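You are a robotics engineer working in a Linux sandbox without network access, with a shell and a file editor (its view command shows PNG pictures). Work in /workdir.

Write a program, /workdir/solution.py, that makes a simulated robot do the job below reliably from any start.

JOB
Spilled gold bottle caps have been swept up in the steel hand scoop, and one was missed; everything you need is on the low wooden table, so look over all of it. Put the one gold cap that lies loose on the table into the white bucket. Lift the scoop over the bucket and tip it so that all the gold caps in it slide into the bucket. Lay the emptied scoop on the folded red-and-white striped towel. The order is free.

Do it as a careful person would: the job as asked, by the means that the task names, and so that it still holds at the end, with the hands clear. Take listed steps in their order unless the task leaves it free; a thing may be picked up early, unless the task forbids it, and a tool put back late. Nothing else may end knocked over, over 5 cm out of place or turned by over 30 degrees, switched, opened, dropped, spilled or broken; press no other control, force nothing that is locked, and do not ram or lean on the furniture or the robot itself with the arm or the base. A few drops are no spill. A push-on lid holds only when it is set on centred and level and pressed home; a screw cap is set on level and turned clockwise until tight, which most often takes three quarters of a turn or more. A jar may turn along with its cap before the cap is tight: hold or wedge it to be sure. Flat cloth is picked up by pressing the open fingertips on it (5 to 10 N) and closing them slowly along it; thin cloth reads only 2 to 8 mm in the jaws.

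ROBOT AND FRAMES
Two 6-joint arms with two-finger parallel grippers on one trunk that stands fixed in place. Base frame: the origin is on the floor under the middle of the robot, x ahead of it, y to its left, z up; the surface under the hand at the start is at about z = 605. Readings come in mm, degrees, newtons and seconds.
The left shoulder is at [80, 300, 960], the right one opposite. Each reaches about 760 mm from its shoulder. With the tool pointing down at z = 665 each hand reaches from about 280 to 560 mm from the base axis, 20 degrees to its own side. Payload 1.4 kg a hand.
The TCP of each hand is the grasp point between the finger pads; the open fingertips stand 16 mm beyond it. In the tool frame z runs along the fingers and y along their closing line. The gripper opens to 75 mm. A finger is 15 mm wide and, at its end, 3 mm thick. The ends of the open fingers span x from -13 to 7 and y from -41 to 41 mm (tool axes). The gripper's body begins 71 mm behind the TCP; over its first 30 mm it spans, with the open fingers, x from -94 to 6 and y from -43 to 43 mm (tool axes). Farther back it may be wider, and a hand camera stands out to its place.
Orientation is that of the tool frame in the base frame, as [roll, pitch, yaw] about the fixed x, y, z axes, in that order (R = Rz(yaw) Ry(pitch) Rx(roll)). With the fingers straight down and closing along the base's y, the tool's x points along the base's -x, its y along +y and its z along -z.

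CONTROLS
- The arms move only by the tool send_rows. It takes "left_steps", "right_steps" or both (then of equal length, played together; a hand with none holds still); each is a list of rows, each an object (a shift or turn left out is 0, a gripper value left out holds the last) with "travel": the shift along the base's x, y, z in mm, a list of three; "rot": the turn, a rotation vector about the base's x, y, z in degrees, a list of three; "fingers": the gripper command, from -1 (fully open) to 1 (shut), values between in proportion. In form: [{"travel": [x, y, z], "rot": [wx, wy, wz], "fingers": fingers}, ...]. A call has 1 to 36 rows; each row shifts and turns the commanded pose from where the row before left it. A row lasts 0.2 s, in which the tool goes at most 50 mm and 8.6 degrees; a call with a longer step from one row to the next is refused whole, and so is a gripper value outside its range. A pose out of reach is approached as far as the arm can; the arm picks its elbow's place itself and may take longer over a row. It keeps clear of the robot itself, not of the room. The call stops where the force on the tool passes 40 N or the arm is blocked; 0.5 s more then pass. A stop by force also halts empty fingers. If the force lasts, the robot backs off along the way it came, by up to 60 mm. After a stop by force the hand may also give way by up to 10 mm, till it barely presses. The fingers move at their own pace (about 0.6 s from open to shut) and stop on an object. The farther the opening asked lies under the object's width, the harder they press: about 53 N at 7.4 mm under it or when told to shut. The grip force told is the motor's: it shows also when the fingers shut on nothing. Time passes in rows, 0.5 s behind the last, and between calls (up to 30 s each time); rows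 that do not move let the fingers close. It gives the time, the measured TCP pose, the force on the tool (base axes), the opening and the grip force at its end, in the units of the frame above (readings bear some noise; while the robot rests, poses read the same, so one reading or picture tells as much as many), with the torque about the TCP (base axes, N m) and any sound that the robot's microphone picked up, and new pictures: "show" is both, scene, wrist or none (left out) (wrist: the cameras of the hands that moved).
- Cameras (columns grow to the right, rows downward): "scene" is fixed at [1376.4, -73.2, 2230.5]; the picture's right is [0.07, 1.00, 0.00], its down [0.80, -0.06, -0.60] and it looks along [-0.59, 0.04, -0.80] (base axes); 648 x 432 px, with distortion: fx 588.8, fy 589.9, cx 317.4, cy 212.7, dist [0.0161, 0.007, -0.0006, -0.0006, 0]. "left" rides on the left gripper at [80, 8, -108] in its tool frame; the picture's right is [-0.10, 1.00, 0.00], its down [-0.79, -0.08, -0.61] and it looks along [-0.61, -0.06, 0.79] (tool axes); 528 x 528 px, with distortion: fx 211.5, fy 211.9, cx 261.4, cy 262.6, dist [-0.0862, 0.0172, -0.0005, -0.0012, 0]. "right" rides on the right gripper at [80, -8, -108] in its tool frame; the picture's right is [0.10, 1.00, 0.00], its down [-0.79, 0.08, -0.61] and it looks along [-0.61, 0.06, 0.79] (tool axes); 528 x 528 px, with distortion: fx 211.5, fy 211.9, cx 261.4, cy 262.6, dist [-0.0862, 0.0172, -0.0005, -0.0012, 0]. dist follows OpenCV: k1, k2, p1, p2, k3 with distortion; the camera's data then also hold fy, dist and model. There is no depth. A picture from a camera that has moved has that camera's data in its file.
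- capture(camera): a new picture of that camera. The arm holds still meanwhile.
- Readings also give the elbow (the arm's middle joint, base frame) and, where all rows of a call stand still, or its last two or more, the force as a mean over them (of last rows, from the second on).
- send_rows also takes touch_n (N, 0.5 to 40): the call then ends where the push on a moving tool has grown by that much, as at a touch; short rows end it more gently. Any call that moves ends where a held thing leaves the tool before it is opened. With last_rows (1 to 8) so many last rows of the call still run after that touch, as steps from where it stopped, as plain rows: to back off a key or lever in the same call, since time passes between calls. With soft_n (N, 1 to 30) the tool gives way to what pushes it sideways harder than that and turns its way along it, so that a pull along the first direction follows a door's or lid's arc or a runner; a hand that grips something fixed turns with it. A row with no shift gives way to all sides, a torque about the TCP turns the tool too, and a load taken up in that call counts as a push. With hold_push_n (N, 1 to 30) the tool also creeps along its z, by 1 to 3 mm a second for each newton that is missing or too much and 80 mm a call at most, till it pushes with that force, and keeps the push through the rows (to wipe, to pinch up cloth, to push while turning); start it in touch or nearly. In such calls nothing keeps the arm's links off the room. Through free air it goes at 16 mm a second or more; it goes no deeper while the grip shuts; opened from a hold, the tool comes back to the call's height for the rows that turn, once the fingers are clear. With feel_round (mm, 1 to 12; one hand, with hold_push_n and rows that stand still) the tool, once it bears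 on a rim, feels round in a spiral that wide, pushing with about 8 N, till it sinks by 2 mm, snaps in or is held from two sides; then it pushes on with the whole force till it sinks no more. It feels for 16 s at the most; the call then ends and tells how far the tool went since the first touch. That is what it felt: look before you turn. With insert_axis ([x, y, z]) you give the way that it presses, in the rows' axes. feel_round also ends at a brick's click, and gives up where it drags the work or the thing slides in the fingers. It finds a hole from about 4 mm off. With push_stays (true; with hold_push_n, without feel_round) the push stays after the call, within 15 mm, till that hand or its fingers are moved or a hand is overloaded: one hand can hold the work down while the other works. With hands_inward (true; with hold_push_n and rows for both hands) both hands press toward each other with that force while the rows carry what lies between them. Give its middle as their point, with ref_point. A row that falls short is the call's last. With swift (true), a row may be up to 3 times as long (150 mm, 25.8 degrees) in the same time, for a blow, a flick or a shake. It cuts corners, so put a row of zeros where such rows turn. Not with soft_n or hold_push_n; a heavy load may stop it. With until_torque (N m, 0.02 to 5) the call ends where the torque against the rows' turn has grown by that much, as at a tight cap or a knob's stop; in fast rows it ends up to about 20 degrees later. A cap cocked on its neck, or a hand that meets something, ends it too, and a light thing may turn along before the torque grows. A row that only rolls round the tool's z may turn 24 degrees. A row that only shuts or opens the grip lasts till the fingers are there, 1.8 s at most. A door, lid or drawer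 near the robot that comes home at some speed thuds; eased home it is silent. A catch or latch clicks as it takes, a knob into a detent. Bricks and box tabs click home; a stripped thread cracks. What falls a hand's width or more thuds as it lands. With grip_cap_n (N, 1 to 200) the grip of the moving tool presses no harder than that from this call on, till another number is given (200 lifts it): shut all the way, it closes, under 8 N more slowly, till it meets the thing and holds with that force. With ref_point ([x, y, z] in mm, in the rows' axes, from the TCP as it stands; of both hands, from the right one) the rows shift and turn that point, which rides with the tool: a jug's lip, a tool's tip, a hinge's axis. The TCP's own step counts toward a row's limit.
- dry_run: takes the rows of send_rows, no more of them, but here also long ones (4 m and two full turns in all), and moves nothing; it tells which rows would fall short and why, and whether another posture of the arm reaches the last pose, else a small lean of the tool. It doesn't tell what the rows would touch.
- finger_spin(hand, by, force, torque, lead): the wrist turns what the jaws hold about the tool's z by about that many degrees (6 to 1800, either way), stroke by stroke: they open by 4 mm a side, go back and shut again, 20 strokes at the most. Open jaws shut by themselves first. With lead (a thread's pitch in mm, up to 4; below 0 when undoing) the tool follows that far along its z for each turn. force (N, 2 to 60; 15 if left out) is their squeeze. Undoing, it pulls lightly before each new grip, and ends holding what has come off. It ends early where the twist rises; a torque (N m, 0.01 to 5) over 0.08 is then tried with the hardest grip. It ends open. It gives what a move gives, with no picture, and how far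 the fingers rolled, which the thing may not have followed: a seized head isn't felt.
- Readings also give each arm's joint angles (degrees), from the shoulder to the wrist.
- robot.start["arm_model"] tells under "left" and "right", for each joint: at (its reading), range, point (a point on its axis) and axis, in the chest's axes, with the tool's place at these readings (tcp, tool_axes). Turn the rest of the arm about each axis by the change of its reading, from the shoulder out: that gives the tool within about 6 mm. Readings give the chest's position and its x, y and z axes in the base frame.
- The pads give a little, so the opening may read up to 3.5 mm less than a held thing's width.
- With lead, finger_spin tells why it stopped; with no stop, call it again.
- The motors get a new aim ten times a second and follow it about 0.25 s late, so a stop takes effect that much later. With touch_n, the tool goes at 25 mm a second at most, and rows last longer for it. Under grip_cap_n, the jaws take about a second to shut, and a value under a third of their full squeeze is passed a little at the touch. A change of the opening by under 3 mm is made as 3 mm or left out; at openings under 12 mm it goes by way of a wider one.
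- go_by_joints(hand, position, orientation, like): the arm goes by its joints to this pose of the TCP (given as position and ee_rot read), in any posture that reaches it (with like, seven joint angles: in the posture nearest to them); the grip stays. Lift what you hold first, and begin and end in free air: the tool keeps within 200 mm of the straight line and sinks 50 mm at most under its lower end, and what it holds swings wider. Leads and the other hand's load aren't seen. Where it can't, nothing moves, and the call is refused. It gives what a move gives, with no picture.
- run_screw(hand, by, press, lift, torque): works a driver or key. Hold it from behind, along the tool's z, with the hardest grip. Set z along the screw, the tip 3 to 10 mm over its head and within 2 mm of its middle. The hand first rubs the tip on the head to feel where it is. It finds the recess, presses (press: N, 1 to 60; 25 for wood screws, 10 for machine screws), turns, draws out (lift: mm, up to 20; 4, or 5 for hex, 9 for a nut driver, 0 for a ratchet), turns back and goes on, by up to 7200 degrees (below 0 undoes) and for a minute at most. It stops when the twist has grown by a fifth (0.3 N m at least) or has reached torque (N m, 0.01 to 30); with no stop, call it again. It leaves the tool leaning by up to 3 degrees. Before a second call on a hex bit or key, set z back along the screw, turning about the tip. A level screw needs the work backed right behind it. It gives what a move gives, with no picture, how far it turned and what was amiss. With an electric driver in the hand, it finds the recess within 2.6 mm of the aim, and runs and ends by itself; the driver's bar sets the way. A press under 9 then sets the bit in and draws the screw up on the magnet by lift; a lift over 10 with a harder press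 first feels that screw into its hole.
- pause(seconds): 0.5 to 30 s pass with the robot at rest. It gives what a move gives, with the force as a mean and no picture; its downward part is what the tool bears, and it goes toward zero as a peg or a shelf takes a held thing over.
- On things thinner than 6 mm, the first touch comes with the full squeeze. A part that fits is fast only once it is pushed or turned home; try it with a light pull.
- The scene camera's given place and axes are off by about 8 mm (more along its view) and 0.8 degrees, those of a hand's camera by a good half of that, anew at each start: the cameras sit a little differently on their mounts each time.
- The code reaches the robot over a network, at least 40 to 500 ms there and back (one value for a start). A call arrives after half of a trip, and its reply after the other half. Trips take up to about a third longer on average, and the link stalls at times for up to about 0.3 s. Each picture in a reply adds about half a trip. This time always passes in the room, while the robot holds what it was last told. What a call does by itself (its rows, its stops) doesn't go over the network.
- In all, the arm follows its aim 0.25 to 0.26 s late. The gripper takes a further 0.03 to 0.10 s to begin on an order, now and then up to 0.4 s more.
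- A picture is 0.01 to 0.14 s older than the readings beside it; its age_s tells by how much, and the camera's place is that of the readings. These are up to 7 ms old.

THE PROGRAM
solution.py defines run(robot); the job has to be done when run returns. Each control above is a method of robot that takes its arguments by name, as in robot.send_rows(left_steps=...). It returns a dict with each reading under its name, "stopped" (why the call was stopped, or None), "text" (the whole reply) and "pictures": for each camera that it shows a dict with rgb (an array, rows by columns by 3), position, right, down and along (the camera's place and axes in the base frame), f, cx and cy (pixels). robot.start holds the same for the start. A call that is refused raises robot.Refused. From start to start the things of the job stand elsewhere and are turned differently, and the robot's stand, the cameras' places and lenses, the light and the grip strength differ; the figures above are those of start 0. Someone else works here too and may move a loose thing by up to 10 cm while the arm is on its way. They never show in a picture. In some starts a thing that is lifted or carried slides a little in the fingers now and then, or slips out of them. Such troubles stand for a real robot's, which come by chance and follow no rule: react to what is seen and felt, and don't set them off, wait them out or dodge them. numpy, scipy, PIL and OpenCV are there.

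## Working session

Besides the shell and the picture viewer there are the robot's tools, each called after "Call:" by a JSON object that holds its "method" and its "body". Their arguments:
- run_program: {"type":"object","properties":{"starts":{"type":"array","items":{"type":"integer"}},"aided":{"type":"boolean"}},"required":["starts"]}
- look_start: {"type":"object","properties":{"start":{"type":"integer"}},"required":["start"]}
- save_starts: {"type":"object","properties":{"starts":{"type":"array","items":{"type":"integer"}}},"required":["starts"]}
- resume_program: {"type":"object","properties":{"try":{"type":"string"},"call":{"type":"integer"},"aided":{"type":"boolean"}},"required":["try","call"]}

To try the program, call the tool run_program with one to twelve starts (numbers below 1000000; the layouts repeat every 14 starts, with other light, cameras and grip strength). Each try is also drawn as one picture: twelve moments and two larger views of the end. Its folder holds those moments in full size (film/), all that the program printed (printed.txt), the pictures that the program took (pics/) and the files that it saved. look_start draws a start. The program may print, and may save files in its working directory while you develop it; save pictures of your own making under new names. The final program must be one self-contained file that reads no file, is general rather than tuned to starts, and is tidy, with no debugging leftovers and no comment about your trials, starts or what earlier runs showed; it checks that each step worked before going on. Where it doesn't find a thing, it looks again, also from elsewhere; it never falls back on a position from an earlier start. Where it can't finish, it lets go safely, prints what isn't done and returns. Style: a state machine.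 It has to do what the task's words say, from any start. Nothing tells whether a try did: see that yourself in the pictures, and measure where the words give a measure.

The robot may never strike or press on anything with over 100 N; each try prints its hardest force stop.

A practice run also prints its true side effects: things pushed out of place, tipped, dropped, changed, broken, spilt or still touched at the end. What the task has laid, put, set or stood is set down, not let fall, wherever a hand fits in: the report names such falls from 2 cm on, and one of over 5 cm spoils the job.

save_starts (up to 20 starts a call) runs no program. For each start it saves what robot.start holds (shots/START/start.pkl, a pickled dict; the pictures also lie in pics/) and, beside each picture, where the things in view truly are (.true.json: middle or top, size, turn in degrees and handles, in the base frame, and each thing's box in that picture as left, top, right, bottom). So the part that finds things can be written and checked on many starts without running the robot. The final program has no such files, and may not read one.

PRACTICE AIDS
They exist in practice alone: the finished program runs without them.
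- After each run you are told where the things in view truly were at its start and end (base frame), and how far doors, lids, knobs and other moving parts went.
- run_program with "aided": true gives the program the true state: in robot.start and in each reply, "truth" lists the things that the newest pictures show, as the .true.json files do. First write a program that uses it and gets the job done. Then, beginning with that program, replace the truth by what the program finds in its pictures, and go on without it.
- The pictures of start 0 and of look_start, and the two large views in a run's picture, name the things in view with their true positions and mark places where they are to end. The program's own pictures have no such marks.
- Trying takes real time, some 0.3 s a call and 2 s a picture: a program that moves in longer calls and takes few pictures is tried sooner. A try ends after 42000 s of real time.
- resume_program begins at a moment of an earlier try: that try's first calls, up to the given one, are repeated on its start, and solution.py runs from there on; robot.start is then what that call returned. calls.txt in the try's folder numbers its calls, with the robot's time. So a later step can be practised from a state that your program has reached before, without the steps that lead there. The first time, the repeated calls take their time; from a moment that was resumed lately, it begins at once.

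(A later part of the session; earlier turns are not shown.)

```bash
cd /workdir && wc -l src/*.py && cat src/00_head.py src/10_see.py
```

```text
  152 src/00_head.py
  115 src/10_see.py
  196 src/11_find.py
  260 src/20_plan.py
  118 src/30_arm.py
  483 src/40_job.py
 1324 total
"""Put the loose gold cap into the bucket, empty the scoop into it and lay the scoop on the towel.

Lengths are in mm and angles in degrees, in the base frame.  A pose is the vector
[x, y, z, yaw, pitch, bank].  With all three angles at zero the fingers point down and close
along y; pitch swings them away from the hand's camera and bank leans them sideways.
"""
import re
from dataclasses import dataclass
from enum import Enum, auto

import cv2
import numpy as np
from scipy import ndimage
from scipy.optimize import differential_evolution
from scipy.spatial.transform import Rotation

X, Y, Z, YAW, PITCH, BANK = range(6)
UP = np.array([0.0, 0.0, 1.0])
MIRROR = np.array([1.0, -1.0, 1.0])
FINGERS_DOWN = np.diag([-1.0, 1.0, -1.0])

TABLE_Z = 605.0
CAP_RADIUS, CAP_HEIGHT = 16.0, 16.0
RIM_Z, RIM_RADIUS = 868.0, 137.0
FLOOR_Z, FLOOR_RADIUS = 609.0, 100.0
TOWEL_Z, TOWEL_SIDE = 620.0, 160.0
HANDLE_Z = 630.0
TRAVEL_Z = 935.0
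PINCH = np.array([-2.0, 0.0, 8.0])
FULL_GAP = 75.0

# The scoop's frame: origin where the handle meets the back plate, x along the handle.
LIP = np.array([-130.0, 0.0, -22.0])
HOLLOW = np.array([-58.0, 0.0, -8.0])
SOLE = np.array([-33.0, 0.0, -25.0])
GRIP = np.array([53.0, 0.0, 0.0])
HANDLE_END = np.array([88.0, 0.0, 13.0])


# ---------------------------------------------------------------- geometry

def turn(rotvec):
    return Rotation.from_rotvec(rotvec, degrees=True).as_matrix()


def turn_between(first, second):
    return Rotation.from_matrix(second @ np.swapaxes(first, -1, -2)).as_rotvec(degrees=True)


def heading(angle):
    return np.stack([np.cos(np.radians(angle)), np.sin(np.radians(angle))], -1)


def bearing(vector):
    return np.degrees(np.arctan2(vector[1], vector[0]))


def apart(first, second):
    """Horizontal distance."""
    return np.linalg.norm(np.asarray(first)[..., :2] - np.asarray(second)[..., :2], axis=-1)


def over(value, limit):
    return np.maximum(value - limit, 0.0)


def ramp(value, low, high):
    return np.clip((value - low) / (high - low), 0.0, 1.0)


def grid(*ranges):
    return np.stack(np.meshgrid(*ranges, indexing="ij"), -1).reshape(-1, len(ranges))


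def circle(radius, z, count=48):
    return np.c_[radius * heading(np.arange(count) * 360 / count), np.full(count, z)]


def outline(chains, facing, spacing):
    """Points and outward normals along counter-clockwise chains of corners, and their mirror image."""
    points, normals = [], []
    for chain in map(np.array, chains):
        for start, edge in zip(chain, np.diff(chain, axis=0)):
            count = int(np.ceil(np.linalg.norm(edge) / spacing))
            normal = np.cross(edge, facing)
            points += [start + edge * (index + 0.5) / count for index in range(count)]
            normals += [normal / np.linalg.norm(normal)] * count
    return tuple(np.vstack([each, each * MIRROR]) for each in (points, normals))


def raised(pose, height):
    return pose + np.eye(6)[Z] * height


def crossing(first, second):
    """The angle between two lines with these bearings."""
    return (first - second + 90) % 180 - 90


def attitude(angles):
    yaw, pitch, bank = angles.T
    return Rotation.from_euler("ZXY", np.stack([yaw, bank, -pitch], -1), degrees=True).as_matrix()


def tool_axes(pose):
    return attitude(pose[..., YAW:]) @ FINGERS_DOWN


def from_tool(pose, points):
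    return pose[:3] + points @ tool_axes(pose).T


def tool_angles(axes):
    yaw, bank, pitch = Rotation.from_matrix(axes @ FINGERS_DOWN).as_euler("ZXY", degrees=True).T
    return np.stack([yaw, -pitch, bank], -1)


@dataclass
class Cap:
    """A cap's middle and, if it stands on its edge, the bearing of its axis."""
    middle: np.ndarray
    axis: float = None

    def askew(self, yaw):
        """How far a hand with that yaw has to turn to close squarely on it."""
        return 0.0 if self.axis is None else crossing(self.axis, yaw)


@dataclass
class Frame:
    """Where the scoop is, or many such places at once: in the base frame or in the tool frame."""
    origin: np.ndarray
    axes: np.ndarray

    def turned(self, vectors):
        return vectors @ np.swapaxes(self.axes, -1, -2)

    def place(self, points):
        return (self.origin if self.origin.ndim == 1 else self.origin[:, None]) + self.turned(points)

    def moved(self, changes):
        """Shifted and turned about the gripped point, along and about its own axes."""
        axes = self.axes @ turn(changes[..., 3:])
        return Frame(self.place(GRIP + changes[..., :3]) - axes @ GRIP, axes)

    def in_tool(self, pose):
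        return Frame((self.origin - pose[:3]) @ tool_axes(pose), tool_axes(pose).T @ self.axes)

    def in_base(self, pose):
        return Frame(from_tool(pose, self.origin), tool_axes(pose) @ self.axes)


# ---------------------------------------------------------------- pictures

WOOD_TINT = np.array([0.145, 0.23])


class View:
    """A picture from a hand's camera, with maps of what in it is wood, gold, red and grey.

    Tints are logarithms of the ratios red to green and green to blue, less the camera's cast.
    """

    def __init__(self, picture, pose, gap, cast=0.0, mount_error=(0.0, 0.0, 0.0)):
        self.pose, self.gap = pose.copy(), gap
        self.position = picture["position"] + tool_axes(pose) @ mount_error
        self.axes = np.transpose([picture["right"], picture["down"], picture["along"]])
        self.focal = np.array([picture["f"], picture.get("fy", picture["f"])])
        self.centre = np.array([picture["cx"], picture["cy"]])
        self.distortion = picture.get("dist", np.zeros(5))

        rgb = cv2.GaussianBlur(np.float32(picture["rgb"]), (0, 0), 0.8)
        self.logs = np.log(rgb + 10)
        self.tint = -np.diff(self.logs, axis=2) - cast * ramp(rgb.min(2, keepdims=True), 252, 225)
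        reddish, yellowish = self.tint[..., 0], self.tint[..., 1]
        warmth = self.tint @ WOOD_TINT / (WOOD_TINT @ WOOD_TINT) + 0.35 * ramp(rgb[..., 0], 235, 252)
        brassy = yellowish - 1.6 * reddish
        self.wood = ramp(warmth, 0.35, 0.7) * ramp(brassy, 0.2, 0.1) * ramp(brassy, -0.3, -0.15)
        self.gold = ramp(brassy + over(yellowish, 0.45), 0.12, 0.28) * ramp(yellowish, 0.15, 0.3)
        self.red = ramp(reddish - abs(yellowish), 0.13, 0.32)
        self.grey = ramp(abs(self.tint).sum(2), 0.3, 0.15)

        self.clear = np.ones(self.wood.shape, np.float32)
        y = gap / 2
        finger = np.array([(7, y - 1, 17), (7, y + 4, 17), (7, y + 29, -55), (7, y + 29, -70),
                           (-8, y - 1, 17), (-70, y - 1, -65)])
        body = np.array([(7, y + 27, -59), (7, 46, -82), (-30, 36, -150)])
        for part in finger, finger * MIRROR, np.vstack([body, body * MIRROR]):
            self.hide(from_tool(pose, part))

    def _stretch(self, flat):
        k1, k2, _, _, k3 = self.distortion
        square = np.minimum(flat[..., :1] ** 2 + flat[..., 1:] ** 2, 9)
        return 1 + square * (k1 + square * (k2 + square * k3))

    def project(self, points):
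        local = (points - self.position) @ self.axes
        flat = local[..., :2] / np.maximum(local[..., 2:], 1.0)
        return self.centre + self.focal * flat * self._stretch(flat)

    def on_plane(self, pixels, z):
        """Where the pixels' rays meet the level plane at that height."""
        flat = distorted = (pixels - self.centre) / self.focal
        for _ in range(12):
            flat = distorted / self._stretch(flat)
        rays = flat @ self.axes[:, :2].T + self.axes[:, Z]
        return self.position + rays * (z - self.position[Z]) / np.minimum(rays[..., 2:], -1e-3)

    def sample(self, points, *maps):
        """How far the points are in sight, and the value of each map where they show."""
        where = np.moveaxis(self.project(points), -1, 0)[::-1]
        return [ndimage.map_coordinates(each, where, order=1) for each in (self.clear, *maps)]

    def steps(self, points, normals, width, *maps):
        """How much each map falls from inside an outline to outside it; zero where out of sight."""
        sight, *values = self.sample(np.stack([points - width * normals, points + width * normals]), *maps)
        return [(inner - outer) * sight.prod(0) for inner, outer in values]

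    def share(self, points, feature):
        """The mean of a map over those of the points that are in sight."""
        sight, values = self.sample(points, feature)
        return (sight * values).sum() / max(sight.sum(), 1)

    def ground_z(self, points):
        """The height of what shows round a thing, at these points: the towel's or the table's."""
        on_towel = self.share(points, self.red) > 0.05 and self.share(points, self.wood) < 0.45
        return TOWEL_Z if on_towel else TABLE_Z

    def silhouette(self, points):
        mask = np.zeros(self.clear.shape, np.uint8)
        return cv2.fillConvexPoly(mask, cv2.convexHull(np.int32(self.project(points).round())), 1) > 0

    def hide(self, points):
        self.clear[self.silhouette(points)] = 0


def colour_cast(view):
    """What the camera adds to every tint, judged from the commonest pair of a grey and a wood."""
    tints = view.tint[(view.logs.min(2) > 4) & (view.logs.max(2) < 5.55)]
    bins = np.arange(-0.3, 0.7, 0.01)
    counts = ndimage.gaussian_filter(np.histogram2d(*tints.T, bins)[0], 3)
    pairs = counts * ndimage.shift(counts, -85 * WOOD_TINT)
    grey = bins[list(np.unravel_index(pairs.argmax(), pairs.shape))]
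    wood = tints[(abs(tints - grey - WOOD_TINT) < 0.1).all(1)]
    return np.median(wood, 0) - WOOD_TINT if len(wood) > 2000 else np.zeros(2)


def mount_error(view):
    """How far the camera is from its stated place on the hand, judged from the dark fingers."""
    y = view.gap / 2
    points, normals = outline(
        [[(-31.5, y, -22.5), (-6.5, y, 14.5), (5.5, y, 14.5), (5.5, y + 2.7, 14.5),
          (5.5, y + 7.5, -11.5), (5.5, y + 17, -34)]], facing=(-0.5, 0, 0.87), spacing=3)
    normals = normals @ tool_axes(view.pose).T
    backdrop = np.minimum(view.logs.max(2) + abs(view.tint).sum(2), 5.3)
    view.clear[:] = 1

    def cost(errors):
        shifted = from_tool(view.pose, points - errors[:, None])
        return 2e-4 * (errors ** 2).sum(1) + sum(
            np.tanh(view.steps(shifted, normals, width, backdrop)[0]).mean(1) for width in (0.8, 2.5))

    trials = grid(*[np.arange(-18, 19, 3.0)] * 3)
    rough = trials[cost(trials).argmin()]
    return minimise(cost, rough - 7, rough + 7, rounds=25)
```

```bash
cd /workdir && cat src/11_find.py
```

```text
# ---------------------------------------------------------------- finding things

CELL = 3.0
CHART = np.stack(np.meshgrid(np.arange(150, 850, CELL), np.arange(-600, 600, CELL), indexing="ij"), -1)

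CAP_SHAPE = np.vstack([circle(CAP_RADIUS, sign * CAP_HEIGHT / 2) for sign in (-1, 1)])
SCOOP_OUTLINE = outline(
    [[(88, 0, 13), (81, 8, 10), (62, 9, 5), (25, 7, 1), (8, 7, 1)],
     [(0, 12, 14), (0, 33, 14), (-50, 36, 13), (-75, 37, 9), (-95, 36.5, 1), (-110, 34, -8),
      (-122, 24, -15), (-130, 9, -21), (-130, 0, -21)]], facing=UP, spacing=5)
SCOOP_BACK = np.linspace((-3, -34, 11), (0, 32, 17), 30)
SCOOP_SIDES = np.vstack([np.linspace(SCOOP_BACK[0], (-60, -37.5, 9), 30),
                         np.linspace(SCOOP_BACK[-1], (-60, 35.5, 12.5), 30)])


def ground_chart(view, z):
    """How far each cell of the chart is in sight, is bare wood, and is striped cloth."""
    sight, wood, red = view.sample(np.dstack([CHART, np.full(CHART.shape[:2], z)]), view.wood, view.red)
    disc = cv2.getStructuringElement(cv2.MORPH_ELLIPSE, (15, 15))
    return sight, wood, cv2.morphologyEx(np.uint8(sight * red > 0.4), cv2.MORPH_CLOSE, disc)


def best_match(chart, points, weights, yaws, handicap=0.0):
    """The x, y and yaw at which weighted points gather most from a chart, less that cell's handicap."""
    bins = (np.arange(-50, 52) - 0.5) * CELL
    scores = []
    for yaw in yaws:
        x, y, _ = turn(yaw * UP) @ points.T
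        kernel = np.histogram2d(x, y, bins, weights=weights)[0]
        scores.append(cv2.filter2D(np.float32(chart), -1, kernel, borderType=cv2.BORDER_CONSTANT) - handicap)
    index, row, column = np.unravel_index(np.argmax(scores), np.shape(scores))
    return np.r_[CHART[row, column], yaws[index]]


def bucket_shape(bucket, margin):
    return [*bucket, 0] + np.vstack([circle(RIM_RADIUS + margin, RIM_Z), circle(FLOOR_RADIUS, FLOOR_Z)])


def bowl_shape(scoop, margin):
    return scoop.place(grid([LIP[X] - margin, margin], [-37 - margin, 37 + margin], [-22, 15]))


def find_bucket(view):
    """The x and y of the white bucket's axis, from its outline and its bright rim.

    The outline runs along the foot where the outer wall faces the camera, and along the rim elsewhere.
    """
    rim, foot, outward = circle(RIM_RADIUS, RIM_Z), circle(FLOOR_RADIUS, FLOOR_Z), circle(1, 0)
    wall_normals = outward - UP * (RIM_RADIUS - FLOOR_RADIUS) / (RIM_Z - FLOOR_Z)
    bright = view.logs.min(2)
    white = 0.7 * bright + 0.4 * (view.grey - view.wood)

    def edge(places):
        facing = ((view.position - places[:, None] - rim) * wall_normals).sum(2, keepdims=True) > 0
        return places[:, None] + np.where(facing, foot, rim)

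    def falls(places, *widths):
        points = edge(places)
        scale = np.maximum(np.linalg.norm(points - view.position, axis=2, keepdims=True) / 300, 1)
        return np.tanh([3 * view.steps(points, outward, scale * width, white)[0] for width in widths])

    def cost(places):
        inner_edge = view.steps(places[:, None] + rim - 8 * outward, -outward, 3, bright)[0]
        return (3e-4 * (places[:, Z] - 5) ** 2
                - (falls(places, 1.5, 4, 10).sum(0) + np.tanh(8 * inner_edge)).mean(1))

    trials = view.pose[:3] * [1, 1, 0] + grid(*[np.arange(-450, 451, 12.5)] * 2, [0, 18])
    rough = trials[falls(trials, 12, 30).sum((0, 2)).argmax()]
    place = best_of(cost, rough - 24, rough + 24, axis=Z, rounds=25)[None]
    body = place + np.vstack([circle(radius, z) for radius in (45, 90) for z in (FLOOR_Z, RIM_Z)])
    outlined = (falls(place, 4, 10).max(0) > 0.3).mean() > 0.38
    return place[0, :2] if outlined and view.share(body, view.grey + view.gold) > 0.88 else None


def cap_patches(view):
    """The pixels of each patch of gold that is as large as a cap on the table, and that cap's middle."""
    def hull(pixels):
        return cv2.moments(cv2.convexHull(np.float32(view.on_plane(pixels, z)[:, :2])))

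    z = TABLE_Z + CAP_HEIGHT / 2
    labels, _ = ndimage.label(cv2.morphologyEx(np.uint8(view.gold > 0.5), cv2.MORPH_OPEN, np.ones((3, 3))))
    for index, box in enumerate(ndimage.find_objects(labels), 1):
        pixels = np.argwhere(labels[box] == index)[:, ::-1] + [box[1].start, box[0].start]
        seen = hull(pixels)
        if len(pixels) >= 30 and seen["m00"] > 0 and view.clear[box].mean() > 0.3:
            middle = np.array([seen["m10"] / seen["m00"], seen["m01"] / seen["m00"], z])
            steep = apart(middle, view.position) < 4 * (view.position[Z] - z)
            if steep and 0.38 < hull(view.project(middle + CAP_SHAPE))["m00"] / seen["m00"] < 2.4:
                yield pixels, middle


def find_cap(view, near, within):
    """The cap on the table or the towel that is nearest to a place."""
    def widths(pixels):
        return np.ptp(view.on_plane(pixels, middle[Z])[:, :2] @ heading(bearings).T, axis=0)

    def misfit(shape):
        return np.std(widths(patch) - widths(view.project(middle + shape)))

    patch, middle = min(cap_patches(view), key=lambda each: apart(each[1], near), default=(None, None))
    if patch is None or apart(middle, near) > within:
        return None
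    bearings = np.arange(0, 180, 10)
    misfits = [misfit(CAP_SHAPE[:, ::-1] @ turn(axis * UP).T) for axis in bearings]
    ground = view.ground_z(middle + circle(2 * CAP_RADIUS, 0))
    if min(misfits) + 1.2 < misfit(CAP_SHAPE):
        return Cap(view.on_plane(view.project(middle), ground + CAP_RADIUS), bearings[np.argmin(misfits)])
    return Cap(view.on_plane(view.project(middle), ground + CAP_HEIGHT / 2))


def shows_gold(view, shape):
    """Whether a good part of a cap shows where the picture has that shape."""
    radius = CAP_RADIUS * view.focal[X] / np.linalg.norm(shape.mean(0) - view.position)
    gold = cv2.morphologyEx(np.uint8(view.gold * view.clear > 0.5), cv2.MORPH_OPEN, np.ones((3, 3)))
    return gold[view.silhouette(shape)].sum() > 0.2 * np.pi * radius ** 2


def find_scoop(view, near=None):
    """The level frame of the lying scoop, from the shape that it cuts out of the wood or the red stripes.

    With near, it is taken to lie about as that frame does, and less of it need show.
    """
    points, normals = SCOOP_OUTLINE
    handle, left = points[:, X] > 0, points[:, Y] > 0
    ground = np.maximum(view.wood, view.red)
    colours = 2 * view.logs.mean(2), 4 * view.tint[..., 0], 6 * view.tint[..., 1]

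    def steps(frames, width, *maps):
        return view.steps(frames.place(points), frames.turned(normals), width, *maps)

    def sharpness(frames):
        return np.mean([np.tanh(np.linalg.norm(steps(frames, width, *colours), axis=0))
                        for width in (1.0, 2.5)], axis=(0, -1))

    def cost(changes):
        frames = rough.moved(changes)
        return 0.3 * steps(frames, 4, ground)[0].mean(1) - sharpness(frames) + changes[:, 2:4] ** 2 @ [3e-4, 4e-5]

    sight, wood, cloth = ground_chart(view, HANDLE_Z + 8)
    yaws, handicap = np.arange(-180, 180, 6), 0.0
    if near is not None:
        yaws, handicap = bearing(near.axes[:, X]) + np.arange(-18, 19, 6), 0.35 * apart(CHART, near.origin)
    x, y, yaw = best_match(sight * (np.maximum(wood, cloth) - 0.5),
                           np.vstack([points + 7 * normals, points - 5 * normals]),
                           np.r_[1 + handle, -1 - handle], yaws, handicap)
    rough = Frame(np.array([x, y, HANDLE_Z]), turn(yaw * UP))
    lift = view.ground_z(rough.place((points + 10 * normals)[abs(points[:, X] + 45) < 44])) - TABLE_Z
    rough.origin = view.on_plane(view.project(rough.origin), HANDLE_Z + lift)
    play = np.array([25, 9, 10, 24, 0, 8])
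    change = best_of(cost, -play, play, axis=X, parts=4, rounds=25)
    scoop = rough.moved(change)
    contrast = -steps(scoop, 4, ground)[0]
    in_sight = view.sample(scoop.place(points))[0].mean()
    outlined = in_sight > 0.35 and sharpness(scoop) > 0.16 + 0.22 * in_sight
    stands_out = near is not None or (in_sight > 0.5 and min(contrast[left].mean(), contrast[~left].mean()) > 0.08)
    plain = view.share(scoop.place((points - 14 * normals)[~handle]), view.red) < 0.05
    return rough.moved(change * [1, 1, 1, 0, 0, 1]) if outlined and stands_out and plain else None


def find_hold(view, first_hold):
    """How the scoop sits in the hand by now, from the edges of its back plate and its sides."""
    def sharp_edges(axis):
        slope = np.linalg.norm(np.gradient(np.dstack([view.logs.mean(2), 2 * view.tint]), axis=axis), axis=2)
        edges = ramp(ndimage.white_tophat(slope, np.roll([7, 1], axis)), 0.006, 0.04)
        return sum(weight * ndimage.gaussian_filter(edges, blur) for blur, weight in ((1, 1), (3, 1), (9, -0.6)))

    def cost(changes):
        frames = first_hold.in_base(view.pose).moved(changes)
        return (0.03 * np.hypot(1, changes / [3, 1, 2, 8, 4, 2]).sum(1)
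                - view.sample(frames.place(SCOOP_BACK), across)[1].mean(1)
                - 2 * view.sample(frames.place(SCOOP_SIDES), along)[1].mean(1))

    across, along = sharp_edges(0), sharp_edges(1)
    change = best_of(cost, [-12, -2, -6, -30, -42, -11], [12, 2, 6, 12, 12, 11], axis=4, parts=9)
    return first_hold.moved(change) if cost(change[None]) < -2.2 else None


def find_towel(view, near=None):
    """The x, y and yaw of the square of red stripes.

    With near it may be mostly hidden, and is taken to lie there unless cloth or bare wood tell otherwise.
    """
    sight, wood, cloth = ground_chart(view, TOWEL_Z)
    chart = sight * np.where(cloth, 1, -0.1 - wood)
    yaws, handicap = np.arange(-45, 45, 6), 0.0
    if near is not None:
        yaws, handicap = near[2:], 3 * apart(CHART, near)
    square = grid(*[np.linspace(-0.48, 0.48, 52) * TOWEL_SIDE] * 2, [0])
    towel = best_match(chart - chart.min(), square, None, yaws, handicap)
    surface = [*towel[:2], TOWEL_Z] + square @ turn(towel[2] * UP).T
    in_sight = view.sample(surface)[0].mean()
    striped = view.share(surface, view.red) > 0.1 and view.share(surface, view.grey) > 0.35
    found = striped and in_sight > 0.4 if near is None else striped or in_sight < 0.2
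    return towel if found else None
```

```bash
cd /workdir && cat src/20_plan.py src/30_arm.py
```

```text
# ---------------------------------------------------------------- planning

WRIST = np.array([-44.0, 0.0, -166.0])
UPPER_ARM, FOREARM, WRIST_LINK = 264.0, 252.3, 74.0
ELBOW_CRANK = np.radians(13.76)

# The front and the top of the robot's trunk and of its chest.
BODY = (165.0, 870.0), (120.0, 1000.0)

# Balls (x, y, z, radius) round the wrist's motors (outward, sideways, along) and round the scoop.
WRIST_BALLS = np.array(
    [(88, 24 * np.cos(a), 24 * np.sin(a), 6) for a in np.radians([0, 45, 90, 135, 180])]
    + [(88, 17, -40, 6), (88, -17, -40, 6), (60, 0, 0, 30), (60, 0, -20, 30),
       (0, 10, -74, 33), (0, -10, -74, 33), (0, 0, -45, 38)])
SCOOP_BALLS = np.array(
    [(x, y, z, 5) for x in (-3, -40, -80)
     for y, z in ((-33, 9), (-27, -10), (0, -20), (27, -10), (33, 9))]
    + [(-112, -26, -11, 5), (-112, 26, -11, 5), (-127, 0, -20, 5), (50, 0, 3, 10), (76, 0, 6, 10)],
    float)


def hand_balls(side, gap):
    """Balls round the hand in the tool frame; the first four are the ends of the fingers."""
    half = gap / 2
    pairs = [(-3, half, 9, 7), (-10, half, -12, 14), (0, half + 8, -35, 10), (-25, half + 5, -35, 13)]
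    pairs += [(x, half + 14, -58, 12) for x in (-2, -30, -58, -86)]
    pairs += [(x, 32, -80, 14) for x in (-4, -44, -84)]
    balls = [(x, sign * y, z, r) for x, y, z, r in pairs for sign in (-1, 1)]
    balls += [(-82, 0, -85, 16), (-82, 0, -112, 18)]
    balls += [(87 + x, 8 * side + y, -117 + z, 3)
              for x, z in ((13, 2), (2, -13), (-13, -2), (-2, 13)) for y in (-10, 10)]
    balls += [(-44, 0, z, 31) for z in (-105, -125, -145, -165, -185)]
    balls += [(x, 6 * side, -120, 8) for x in (5, 25, 45, 62)]
    return np.array(balls, float)


def arm_base(side):
    return np.array([60.0, 300.0 * side, 960.0])


def posture(side, poses):
    """How far poses overstrain the joints, and the balls round the wrist and the forearm."""
    def dot(a, b):
        return (a * b).sum(-1)

    def swung(angle):
        return outward * np.sin(angle)[:, None] + UP * np.cos(angle)[:, None]

    axes = tool_axes(poses)
    wrist = poses[:, :3] + axes @ WRIST
    outward = (wrist - arm_base(side)) * [1, 1, 0]
    outward /= np.linalg.norm(outward, axis=1, keepdims=True)
    sideways = np.cross(UP, outward)
    slope = np.arctan2(dot(axes[..., Z], outward), axes[:, Z, Z]) % (2 * np.pi)
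    along = swung(slope)
    motor = np.cross(along, sideways)
    hinge = wrist - WRIST_LINK * along
    span = hinge - arm_base(side) - 20 * outward
    reach = np.linalg.norm(span, axis=1)
    bend = np.arccos(np.clip(
        (reach ** 2 - UPPER_ARM ** 2 - FOREARM ** 2) / (2 * UPPER_ARM * FOREARM), -1, 1))
    shoulder = (np.arctan2(dot(span, outward), span[:, Z])
                - np.arctan2(FOREARM * np.sin(bend), UPPER_ARM + FOREARM * np.cos(bend)))
    forearm = shoulder + bend + ELBOW_CRANK
    joints = np.degrees([shoulder, slope - forearm,
                         np.arcsin(np.clip(dot(axes[..., Z], sideways), -1, 1)),
                         np.arctan2(dot(axes[..., Y], motor), -dot(axes[..., X], motor))]).T
    strain = 2 * over(abs(joints), [112, 83, 78, 113]).sum(1) + over(abs(reach - 350), 158)

    lengths = np.arange(30, 200, 20)
    centres = np.concatenate(
        [wrist[:, None] + WRIST_BALLS[:, :3] @ np.stack([motor, sideways, along], 1),
         hinge[:, None] - lengths[:, None] * swung(forearm)[:, None]], 1)
    return strain, centres, np.r_[WRIST_BALLS[:, 3], np.full(len(lengths), 30)]


def bucket_distance(points, bucket, inside):
    """Distance of points from the bucket and its bail; below zero on the wrong side of the wall."""
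    radius, z = apart(points, bucket), points[..., Z]
    share = np.clip((z - TABLE_Z) / (RIM_Z - TABLE_Z), 0, 1)
    beyond_wall = radius - (FLOOR_RADIUS + 2 + share * (RIM_RADIUS - FLOOR_RADIUS - 7))
    across = np.where(inside, -beyond_wall, beyond_wall)
    from_wall = np.where(z < RIM_Z, across, np.hypot(across, z - RIM_Z)) - 2
    return np.minimum(from_wall, np.hypot(radius - RIM_RADIUS - 8, z - RIM_Z + 22) - 12)


def minimise(cost, low, high, rounds=50):
    """The best point of a box, for a cost that takes many points at once."""
    return differential_evolution(
        lambda points: cost(points.T), list(zip(low, high)), maxiter=rounds, popsize=20, tol=0,
        seed=0, recombination=0.9, polish=False, vectorized=True, updating="deferred").x


def best_of(cost, low, high, axis, parts=2, rounds=40):
    """As minimise, but with a search of its own for each slice of the box along one axis."""
    cuts = np.linspace(low[axis], high[axis], parts + 1)
    cut = np.arange(len(low)) == axis
    options = np.array([minimise(cost, np.where(cut, first, low), np.where(cut, last, high), rounds)
                        for first, last in zip(cuts, cuts[1:])])
    return options[cost(options).argmin()]


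def bringing(point, target, angles):
    """The poses with these angles that bring a point of the tool frame to the target."""
    poses = np.concatenate([np.zeros_like(angles), angles], -1)
    poses[..., :3] = target - tool_axes(poses) @ point
    return poses


def blend(first, second, shares):
    """Poses on the way from one to the other, along which the wrist goes straight."""
    wrists = from_tool(first, WRIST) + np.outer(shares, from_tool(second, WRIST) - from_tool(first, WRIST))
    return bringing(WRIST, wrists, first[3:] + np.outer(shares, second[3:] - first[3:]))


def trace(waypoints, parts=30):
    shares = np.linspace(0, 1, parts + 1)[1:]
    return np.vstack([waypoints[0]] + [blend(a, b, shares) for a, b in zip(waypoints, waypoints[1:])])


@dataclass
class Planner:
    """Finds poses that one arm reaches while it and a held scoop keep off the bucket and the table."""
    side: int
    bucket: np.ndarray
    gap: float
    hold: Frame = None

    def judge(self, poses):
        """For each pose: how far it is beyond the robot's limits, and the room left round the arm."""
        strain, centres, radii = posture(self.side, poses)
        balls, may_touch, lead = hand_balls(self.side, self.gap), 4, np.zeros(3)
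        if self.hold is not None:
            balls = np.vstack([np.c_[self.hold.place(SCOOP_BALLS[:, :3]), SCOOP_BALLS[:, 3]], balls])
            may_touch, lead = may_touch + len(SCOOP_BALLS), self.hold.place(LIP)
        axes = tool_axes(poses)
        centres = np.concatenate([poses[:, None, :3] + balls[:, :3] @ np.swapaxes(axes, 1, 2), centres], 1)
        radii = np.r_[balls[:, 3], radii]
        room = (centres[..., Z] - radii)[:, may_touch:].min(1) - TABLE_Z + 10
        for front, top in BODY:
            strain += over(radii + 15, np.hypot(over(centres[..., X], front), over(centres[..., Z], top))).max(1)
        if self.bucket is not None:
            inside = apart(poses[:, :3] + axes @ lead, self.bucket)[:, None] < FLOOR_RADIUS + 10
            room = np.minimum(room, (bucket_distance(centres, self.bucket, inside) - radii).min(1))
        return strain, room

    def cost(self, poses, ample=35.0):
        strain, room = self.judge(poses)
        return 10 * strain + over(ample, room) + 2 * over(12.0, room) + 6 * over(3.0, room)

    def allows(self, poses, least_room=0.0):
        strain, room = self.judge(np.array(poses))
        return strain.max() < 8 and room.min() > least_room

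    def eased(self, pose, before, low, high, ample=35.0):
        """The pose, changed within bounds so that it and the way to it are in reach and clear."""
        def cost(trials):
            change = ((trials - pose) * [1, 1, 1, 2, 4, 4]) ** 2
            return self.cost(trials, ample) + self.cost((trials + before) / 2, ample) + 0.012 * change.sum(1)

        return minimise(cost, low, high, rounds=20) if cost(pose[None]) > 0 else pose

    def shaft(self, bottom):
        """Poses from the bottom one up to the travel height."""
        step = np.array([40, 40, 0, 15, 8, 8] if self.hold is None else [40, 40, 0, 15, 0, 0])
        poses = [bottom]
        for z in np.linspace(bottom[Z], TRAVEL_Z, 10)[1:]:
            straight = raised(poses[-1], z - poses[-1][Z])
            play = step * (0.5 if len(poses) == 1 else 1)
            poses.append(self.eased(straight, poses[-1], straight - play, straight + play))
        return np.array(poses)

    def route(self, start, goal):
        """Waypoints from one pose above the bucket's height to another."""
        play = np.array([90, 90, 0, 0, 20, 20] if self.hold is None else [90, 90, 0, 20, 4, 8])
        poses = [start]
        for pose in blend(start, goal, np.arange(1, 6) / 6):
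            poses.append(self.eased(pose, poses[-1], pose - play, raised(pose + play, 80), ample=60))
        return [*poses[1:], goal]

    def cap_grasp(self, cap, failed_yaws=()):
        """The pose that has a cap between the ends of the fingers, turned away from yaws that have failed."""
        plain = bearing(cap.middle - arm_base(self.side))

        def cost(angles):
            poses = bringing(PINCH, cap.middle, angles)
            return (self.cost(poses) + self.cost(raised(poses, 45)) + 0.6 * abs(cap.askew(angles[:, 0]))
                    + (abs(angles - [plain, 0, 0]) * [0.05, 0.5, 2.0]).sum(1) + 6 * over(abs(angles[:, 2]), 5)
                    + sum(0.4 * over(70, abs(crossing(angles[:, 0], yaw))) for yaw in failed_yaws))

        return bringing(PINCH, cap.middle, best_of(cost, [plain - 115, -25, -12], [plain + 115, 28, 12], axis=0))

    def floor_pose(self):
        """A roomy pose that has a held cap on the bucket's floor, or as near to it as the arm gets."""
        plain = bearing(self.bucket - arm_base(self.side)[:2])
        z = FLOOR_Z + CAP_HEIGHT + 1

        def cost(poses):
            lift = poses[:, Z] - z
            return self.cost(poses) + 0.01 * (poses[:, PITCH:] ** 2).sum(1) + 0.4 * lift + 0.035 * lift ** 2

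        return best_of(cost, [*self.bucket - 70, z, plain - 125, -30, -30],
                       [*self.bucket + 70, z + 45, plain + 125, 30, 30], axis=YAW, rounds=80)

    def handle_grasp(self, scoop):
        """The most upright pose that closes across the handle, if it can be with the camera over the bowl."""
        def cost(poses):
            return (self.cost(poses) + self.cost(raised(poses, 55))
                    + 0.5 * abs(poses[:, PITCH] - 5) + 2 * abs(poses[:, BANK]))

        for sign in 1, -1:
            fixed = [*scoop.place(GRIP), bearing(sign * scoop.axes[:, X])]
            pose = minimise(cost, [*fixed, -25, -25], [*fixed, 36, 25], rounds=25)
            if self.allows([pose]):
                break
        return pose

    def carrying(self, point, target, angles):
        """The poses that give the held scoop this yaw, tip and bank and bring a point of it to the target."""
        return bringing(self.hold.place(point), target, tool_angles(attitude(angles) @ self.hold.axes.T))

    def pour(self):
        """Poses that tip the held scoop from about level to nearly upright, its lip over the bucket."""
        heights = RIM_Z + np.array([70.0, 50.0, 20.0, -5.0, -20.0, -25.0])
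        share = np.linspace(0, 1, len(heights))[:, None]

        def stages(trials):
            """Per stage: the lip's offset from the bucket's axis, and the scoop's yaw, tip and bank."""
            return trials[:, None, :5] * (1 - share) + trials[:, None, 5:] * share

        def poses(trials):
            chain = stages(trials).reshape(-1, 5)
            lips = np.c_[chain[:, :2] + self.bucket, np.tile(heights, len(trials))]
            return self.carrying(LIP, lips, chain[:, 2:])

        def cost(trials):
            first, last, chain = trials[:, :5], trials[:, 5:], stages(trials)
            stray = apart(chain, [0, 0]) + 0.8 * abs(chain[..., 4])
            return (self.cost(poses(trials), 30).reshape(len(trials), -1).sum(1)
                    + (chain ** 2 @ [0.004, 0.004, 0, 0, 0.03] + 6 * over(stray, 90)).sum(1)
                    + 0.2 * abs(first[:, 2] - last[:, 2]) + 0.05 * abs(first[:, 2])
                    + 2 * first[:, 3] + 3 * over(first[:, 3], 3) - 3 * last[:, 3])

        middle = np.array([0, 0, 70 * self.side, 4, 0, 0, 0, 20 * self.side, 79, 0])
        play = np.array([90, 90, 90, 9, 52, 90, 90, 90, 5, 48])
        return poses(minimise(cost, middle - play, middle + play, rounds=90)[None])

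    def lay(self, towel):
        """The pose that rests the held scoop on the middle of the towel, by preference corner to corner."""
        def poses(angles):
            return self.carrying(SOLE, [*towel[:2], TOWEL_Z + 1], angles)

        def cost(angles):
            return (self.cost(poses(angles), 50) + self.cost(raised(poses(angles), 100), 50)
                    + abs(angles - [40 * self.side, 0, 0]) @ [0.15, 8, 2]
                    + 0.2 * abs((angles[:, 0] - towel[2]) % 90 - 45))

        return poses(best_of(cost, [-120, -4, -22], [120, 6, 10], axis=0))


# ---------------------------------------------------------------- the arms

FELL_SHORT = re.compile(r"out of reach.*?row (\d+).*?short by ([\d.]+) mm and ([\d.]+) degrees")


class Setback(Exception):
    """A step did not work; the robot backs off, looks afresh and tries again."""


class Arm:
    """One arm with its camera: the last readings, the pose last told, and the way back up."""

    def __init__(self, robot, name):
        self.robot, self.name = robot, name
        self.side = 1 if name == "left" else -1
        self._read(robot.start)
        self.aim = self.pose.copy()
        self.way_out = [raised(self.pose, TRAVEL_Z - self.pose[Z])]
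        self.cast = colour_cast(View(robot.start["pictures"][name], self.pose, self.gap))
        self.mount_errors = []
        self._calibrate(robot.start["pictures"][name])

    def _read(self, reply):
        axes = Rotation.from_euler("xyz", reply[self.name + "_ee_rot"], degrees=True).as_matrix()
        self.pose = np.r_[reply[self.name + "_position"], tool_angles(axes)]
        shoulder, *_, wrist = reply[self.name + "_joint angles"]
        self.pose[YAW] += 360 * round((shoulder - wrist - self.pose[YAW]) / 360)
        self.gap = reply[self.name + "_finger_gap"]
        self.push_up = reply[self.name + "_contact_force"][Z]

    def _calibrate(self, picture):
        self.mount_errors.append(mount_error(View(picture, self.pose, self.gap, self.cast)))

    def _send(self, rows, **options):
        reply = self.robot.send_rows(**{self.name + "_steps": rows}, **options)
        self._read(reply)
        return reply

    def _play(self, poses):
        """Sends poses as rows, and goes on after a row that falls a little short."""
        while len(poses):
            part = np.vstack([self.aim, poses[:36]])
            axes = tool_axes(part)
            reply = self._send([{"travel": shift.tolist(), "rot": rot.tolist()} for shift, rot
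                                in zip(np.diff(part[:, :3], axis=0), turn_between(axes[:-1], axes[1:]))])
            if reply["stopped"]:
                self.aim = self.pose.copy()
                raise Setback(reply["stopped"].split(";")[0])
            short = FELL_SHORT.search(reply["text"])
            row = int(short[1]) if short else len(part) - 1
            shortfall = np.repeat([float(short[2]), float(short[3])] if short else [0, 0], 3)
            error = np.clip(self.pose - part[row], -shortfall, shortfall)
            self.aim = part[row] + error
            if shortfall[X] > 25 or shortfall[YAW] > 10:
                raise Setback(f"the {self.name} arm cannot reach")
            poses = poses[row:] + np.outer(np.linspace(1, 0, len(poses) - row + 1)[1:], error)

    def _rows(self, waypoints, speed):
        path = trace([self.aim, *waypoints])
        axes = tool_axes(path)
        effort = np.maximum(np.linalg.norm(np.diff(path[:, :3], axis=0), axis=1) / (0.2 * speed),
                            np.linalg.norm(turn_between(axes[:-1], axes[1:]), axis=1) / (0.045 * speed))
        progress = np.r_[0, np.cumsum(effort + 1e-9)]
        count = int(np.ceil(progress[-1])) + 2
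        pace = np.minimum(3, np.minimum(np.arange(count) + 1, count - np.arange(count)))
        marks = np.cumsum(pace) / pace.sum() * progress[-1]
        return np.stack([np.interp(marks, progress, column) for column in path.T], 1)

    def move(self, waypoints, speed=160.0):
        """Goes through the waypoints, starting and ending gently."""
        if len(waypoints):
            self._play(self._rows(waypoints, speed))

    def retreat(self, speed=160.0):
        """Rises the way it came down."""
        self.move([pose for pose in self.way_out if pose[Z] > self.aim[Z] + 10], speed)
        self.way_out = []

    def lower(self, shaft, slack):
        """Sinks in short steps until it is slack under the shaft's bottom or rests on something.

        The soft arm is steered sideways onto the shaft.  A touch shows as a height that no
        longer follows the command, or follows it slowly against a push from below.
        """
        free_lag = np.clip(self.pose[Z] - self.aim[Z], 2, 9)
        for count in range(20):
            height = self.pose[Z]
            left = height - shaft[0, Z] + slack
            if left < 2:
                break
            step = np.clip(left / 2, 4, 8)
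            goal = np.array([np.interp(height - step, shaft[:, Z], column) for column in shaft.T])
            goal[:2] = self.aim[:2] + 0.7 * (goal - self.pose)[:2]
            goal[Z] = self.aim[Z] - step
            self._play(blend(self.aim, goal, [0.5, 1.0]))
            pressed = self.pose[Z] - self.aim[Z] - free_lag
            sunk = height - self.pose[Z]
            stalled = count > 0 and sunk < 1.5
            if pressed > (9 if stalled else 16) or (sunk < step / 2 and self.push_up > 9):
                self._play(blend(self.aim, raised(self.aim, pressed), [0.5, 1.0]))
                break

    def rest(self):
        self._read(self.robot.pause(seconds=0.5))

    def open(self, gap):
        self._send([{"fingers": 1 - 2 * gap / FULL_GAP}] * 2)

    def grip(self, force):
        self._send([{"fingers": 1.0}] * 3, grip_cap_n=force)

    def look(self):
        picture = self.robot.capture(camera=self.name)["pictures"][self.name]
        if len(self.mount_errors) < 5 and self.gap > 50 and self.pose[Z] > TABLE_Z + 100:
            self._calibrate(picture)
        return View(picture, self.pose, self.gap, self.cast, np.median(self.mount_errors, 0))
```

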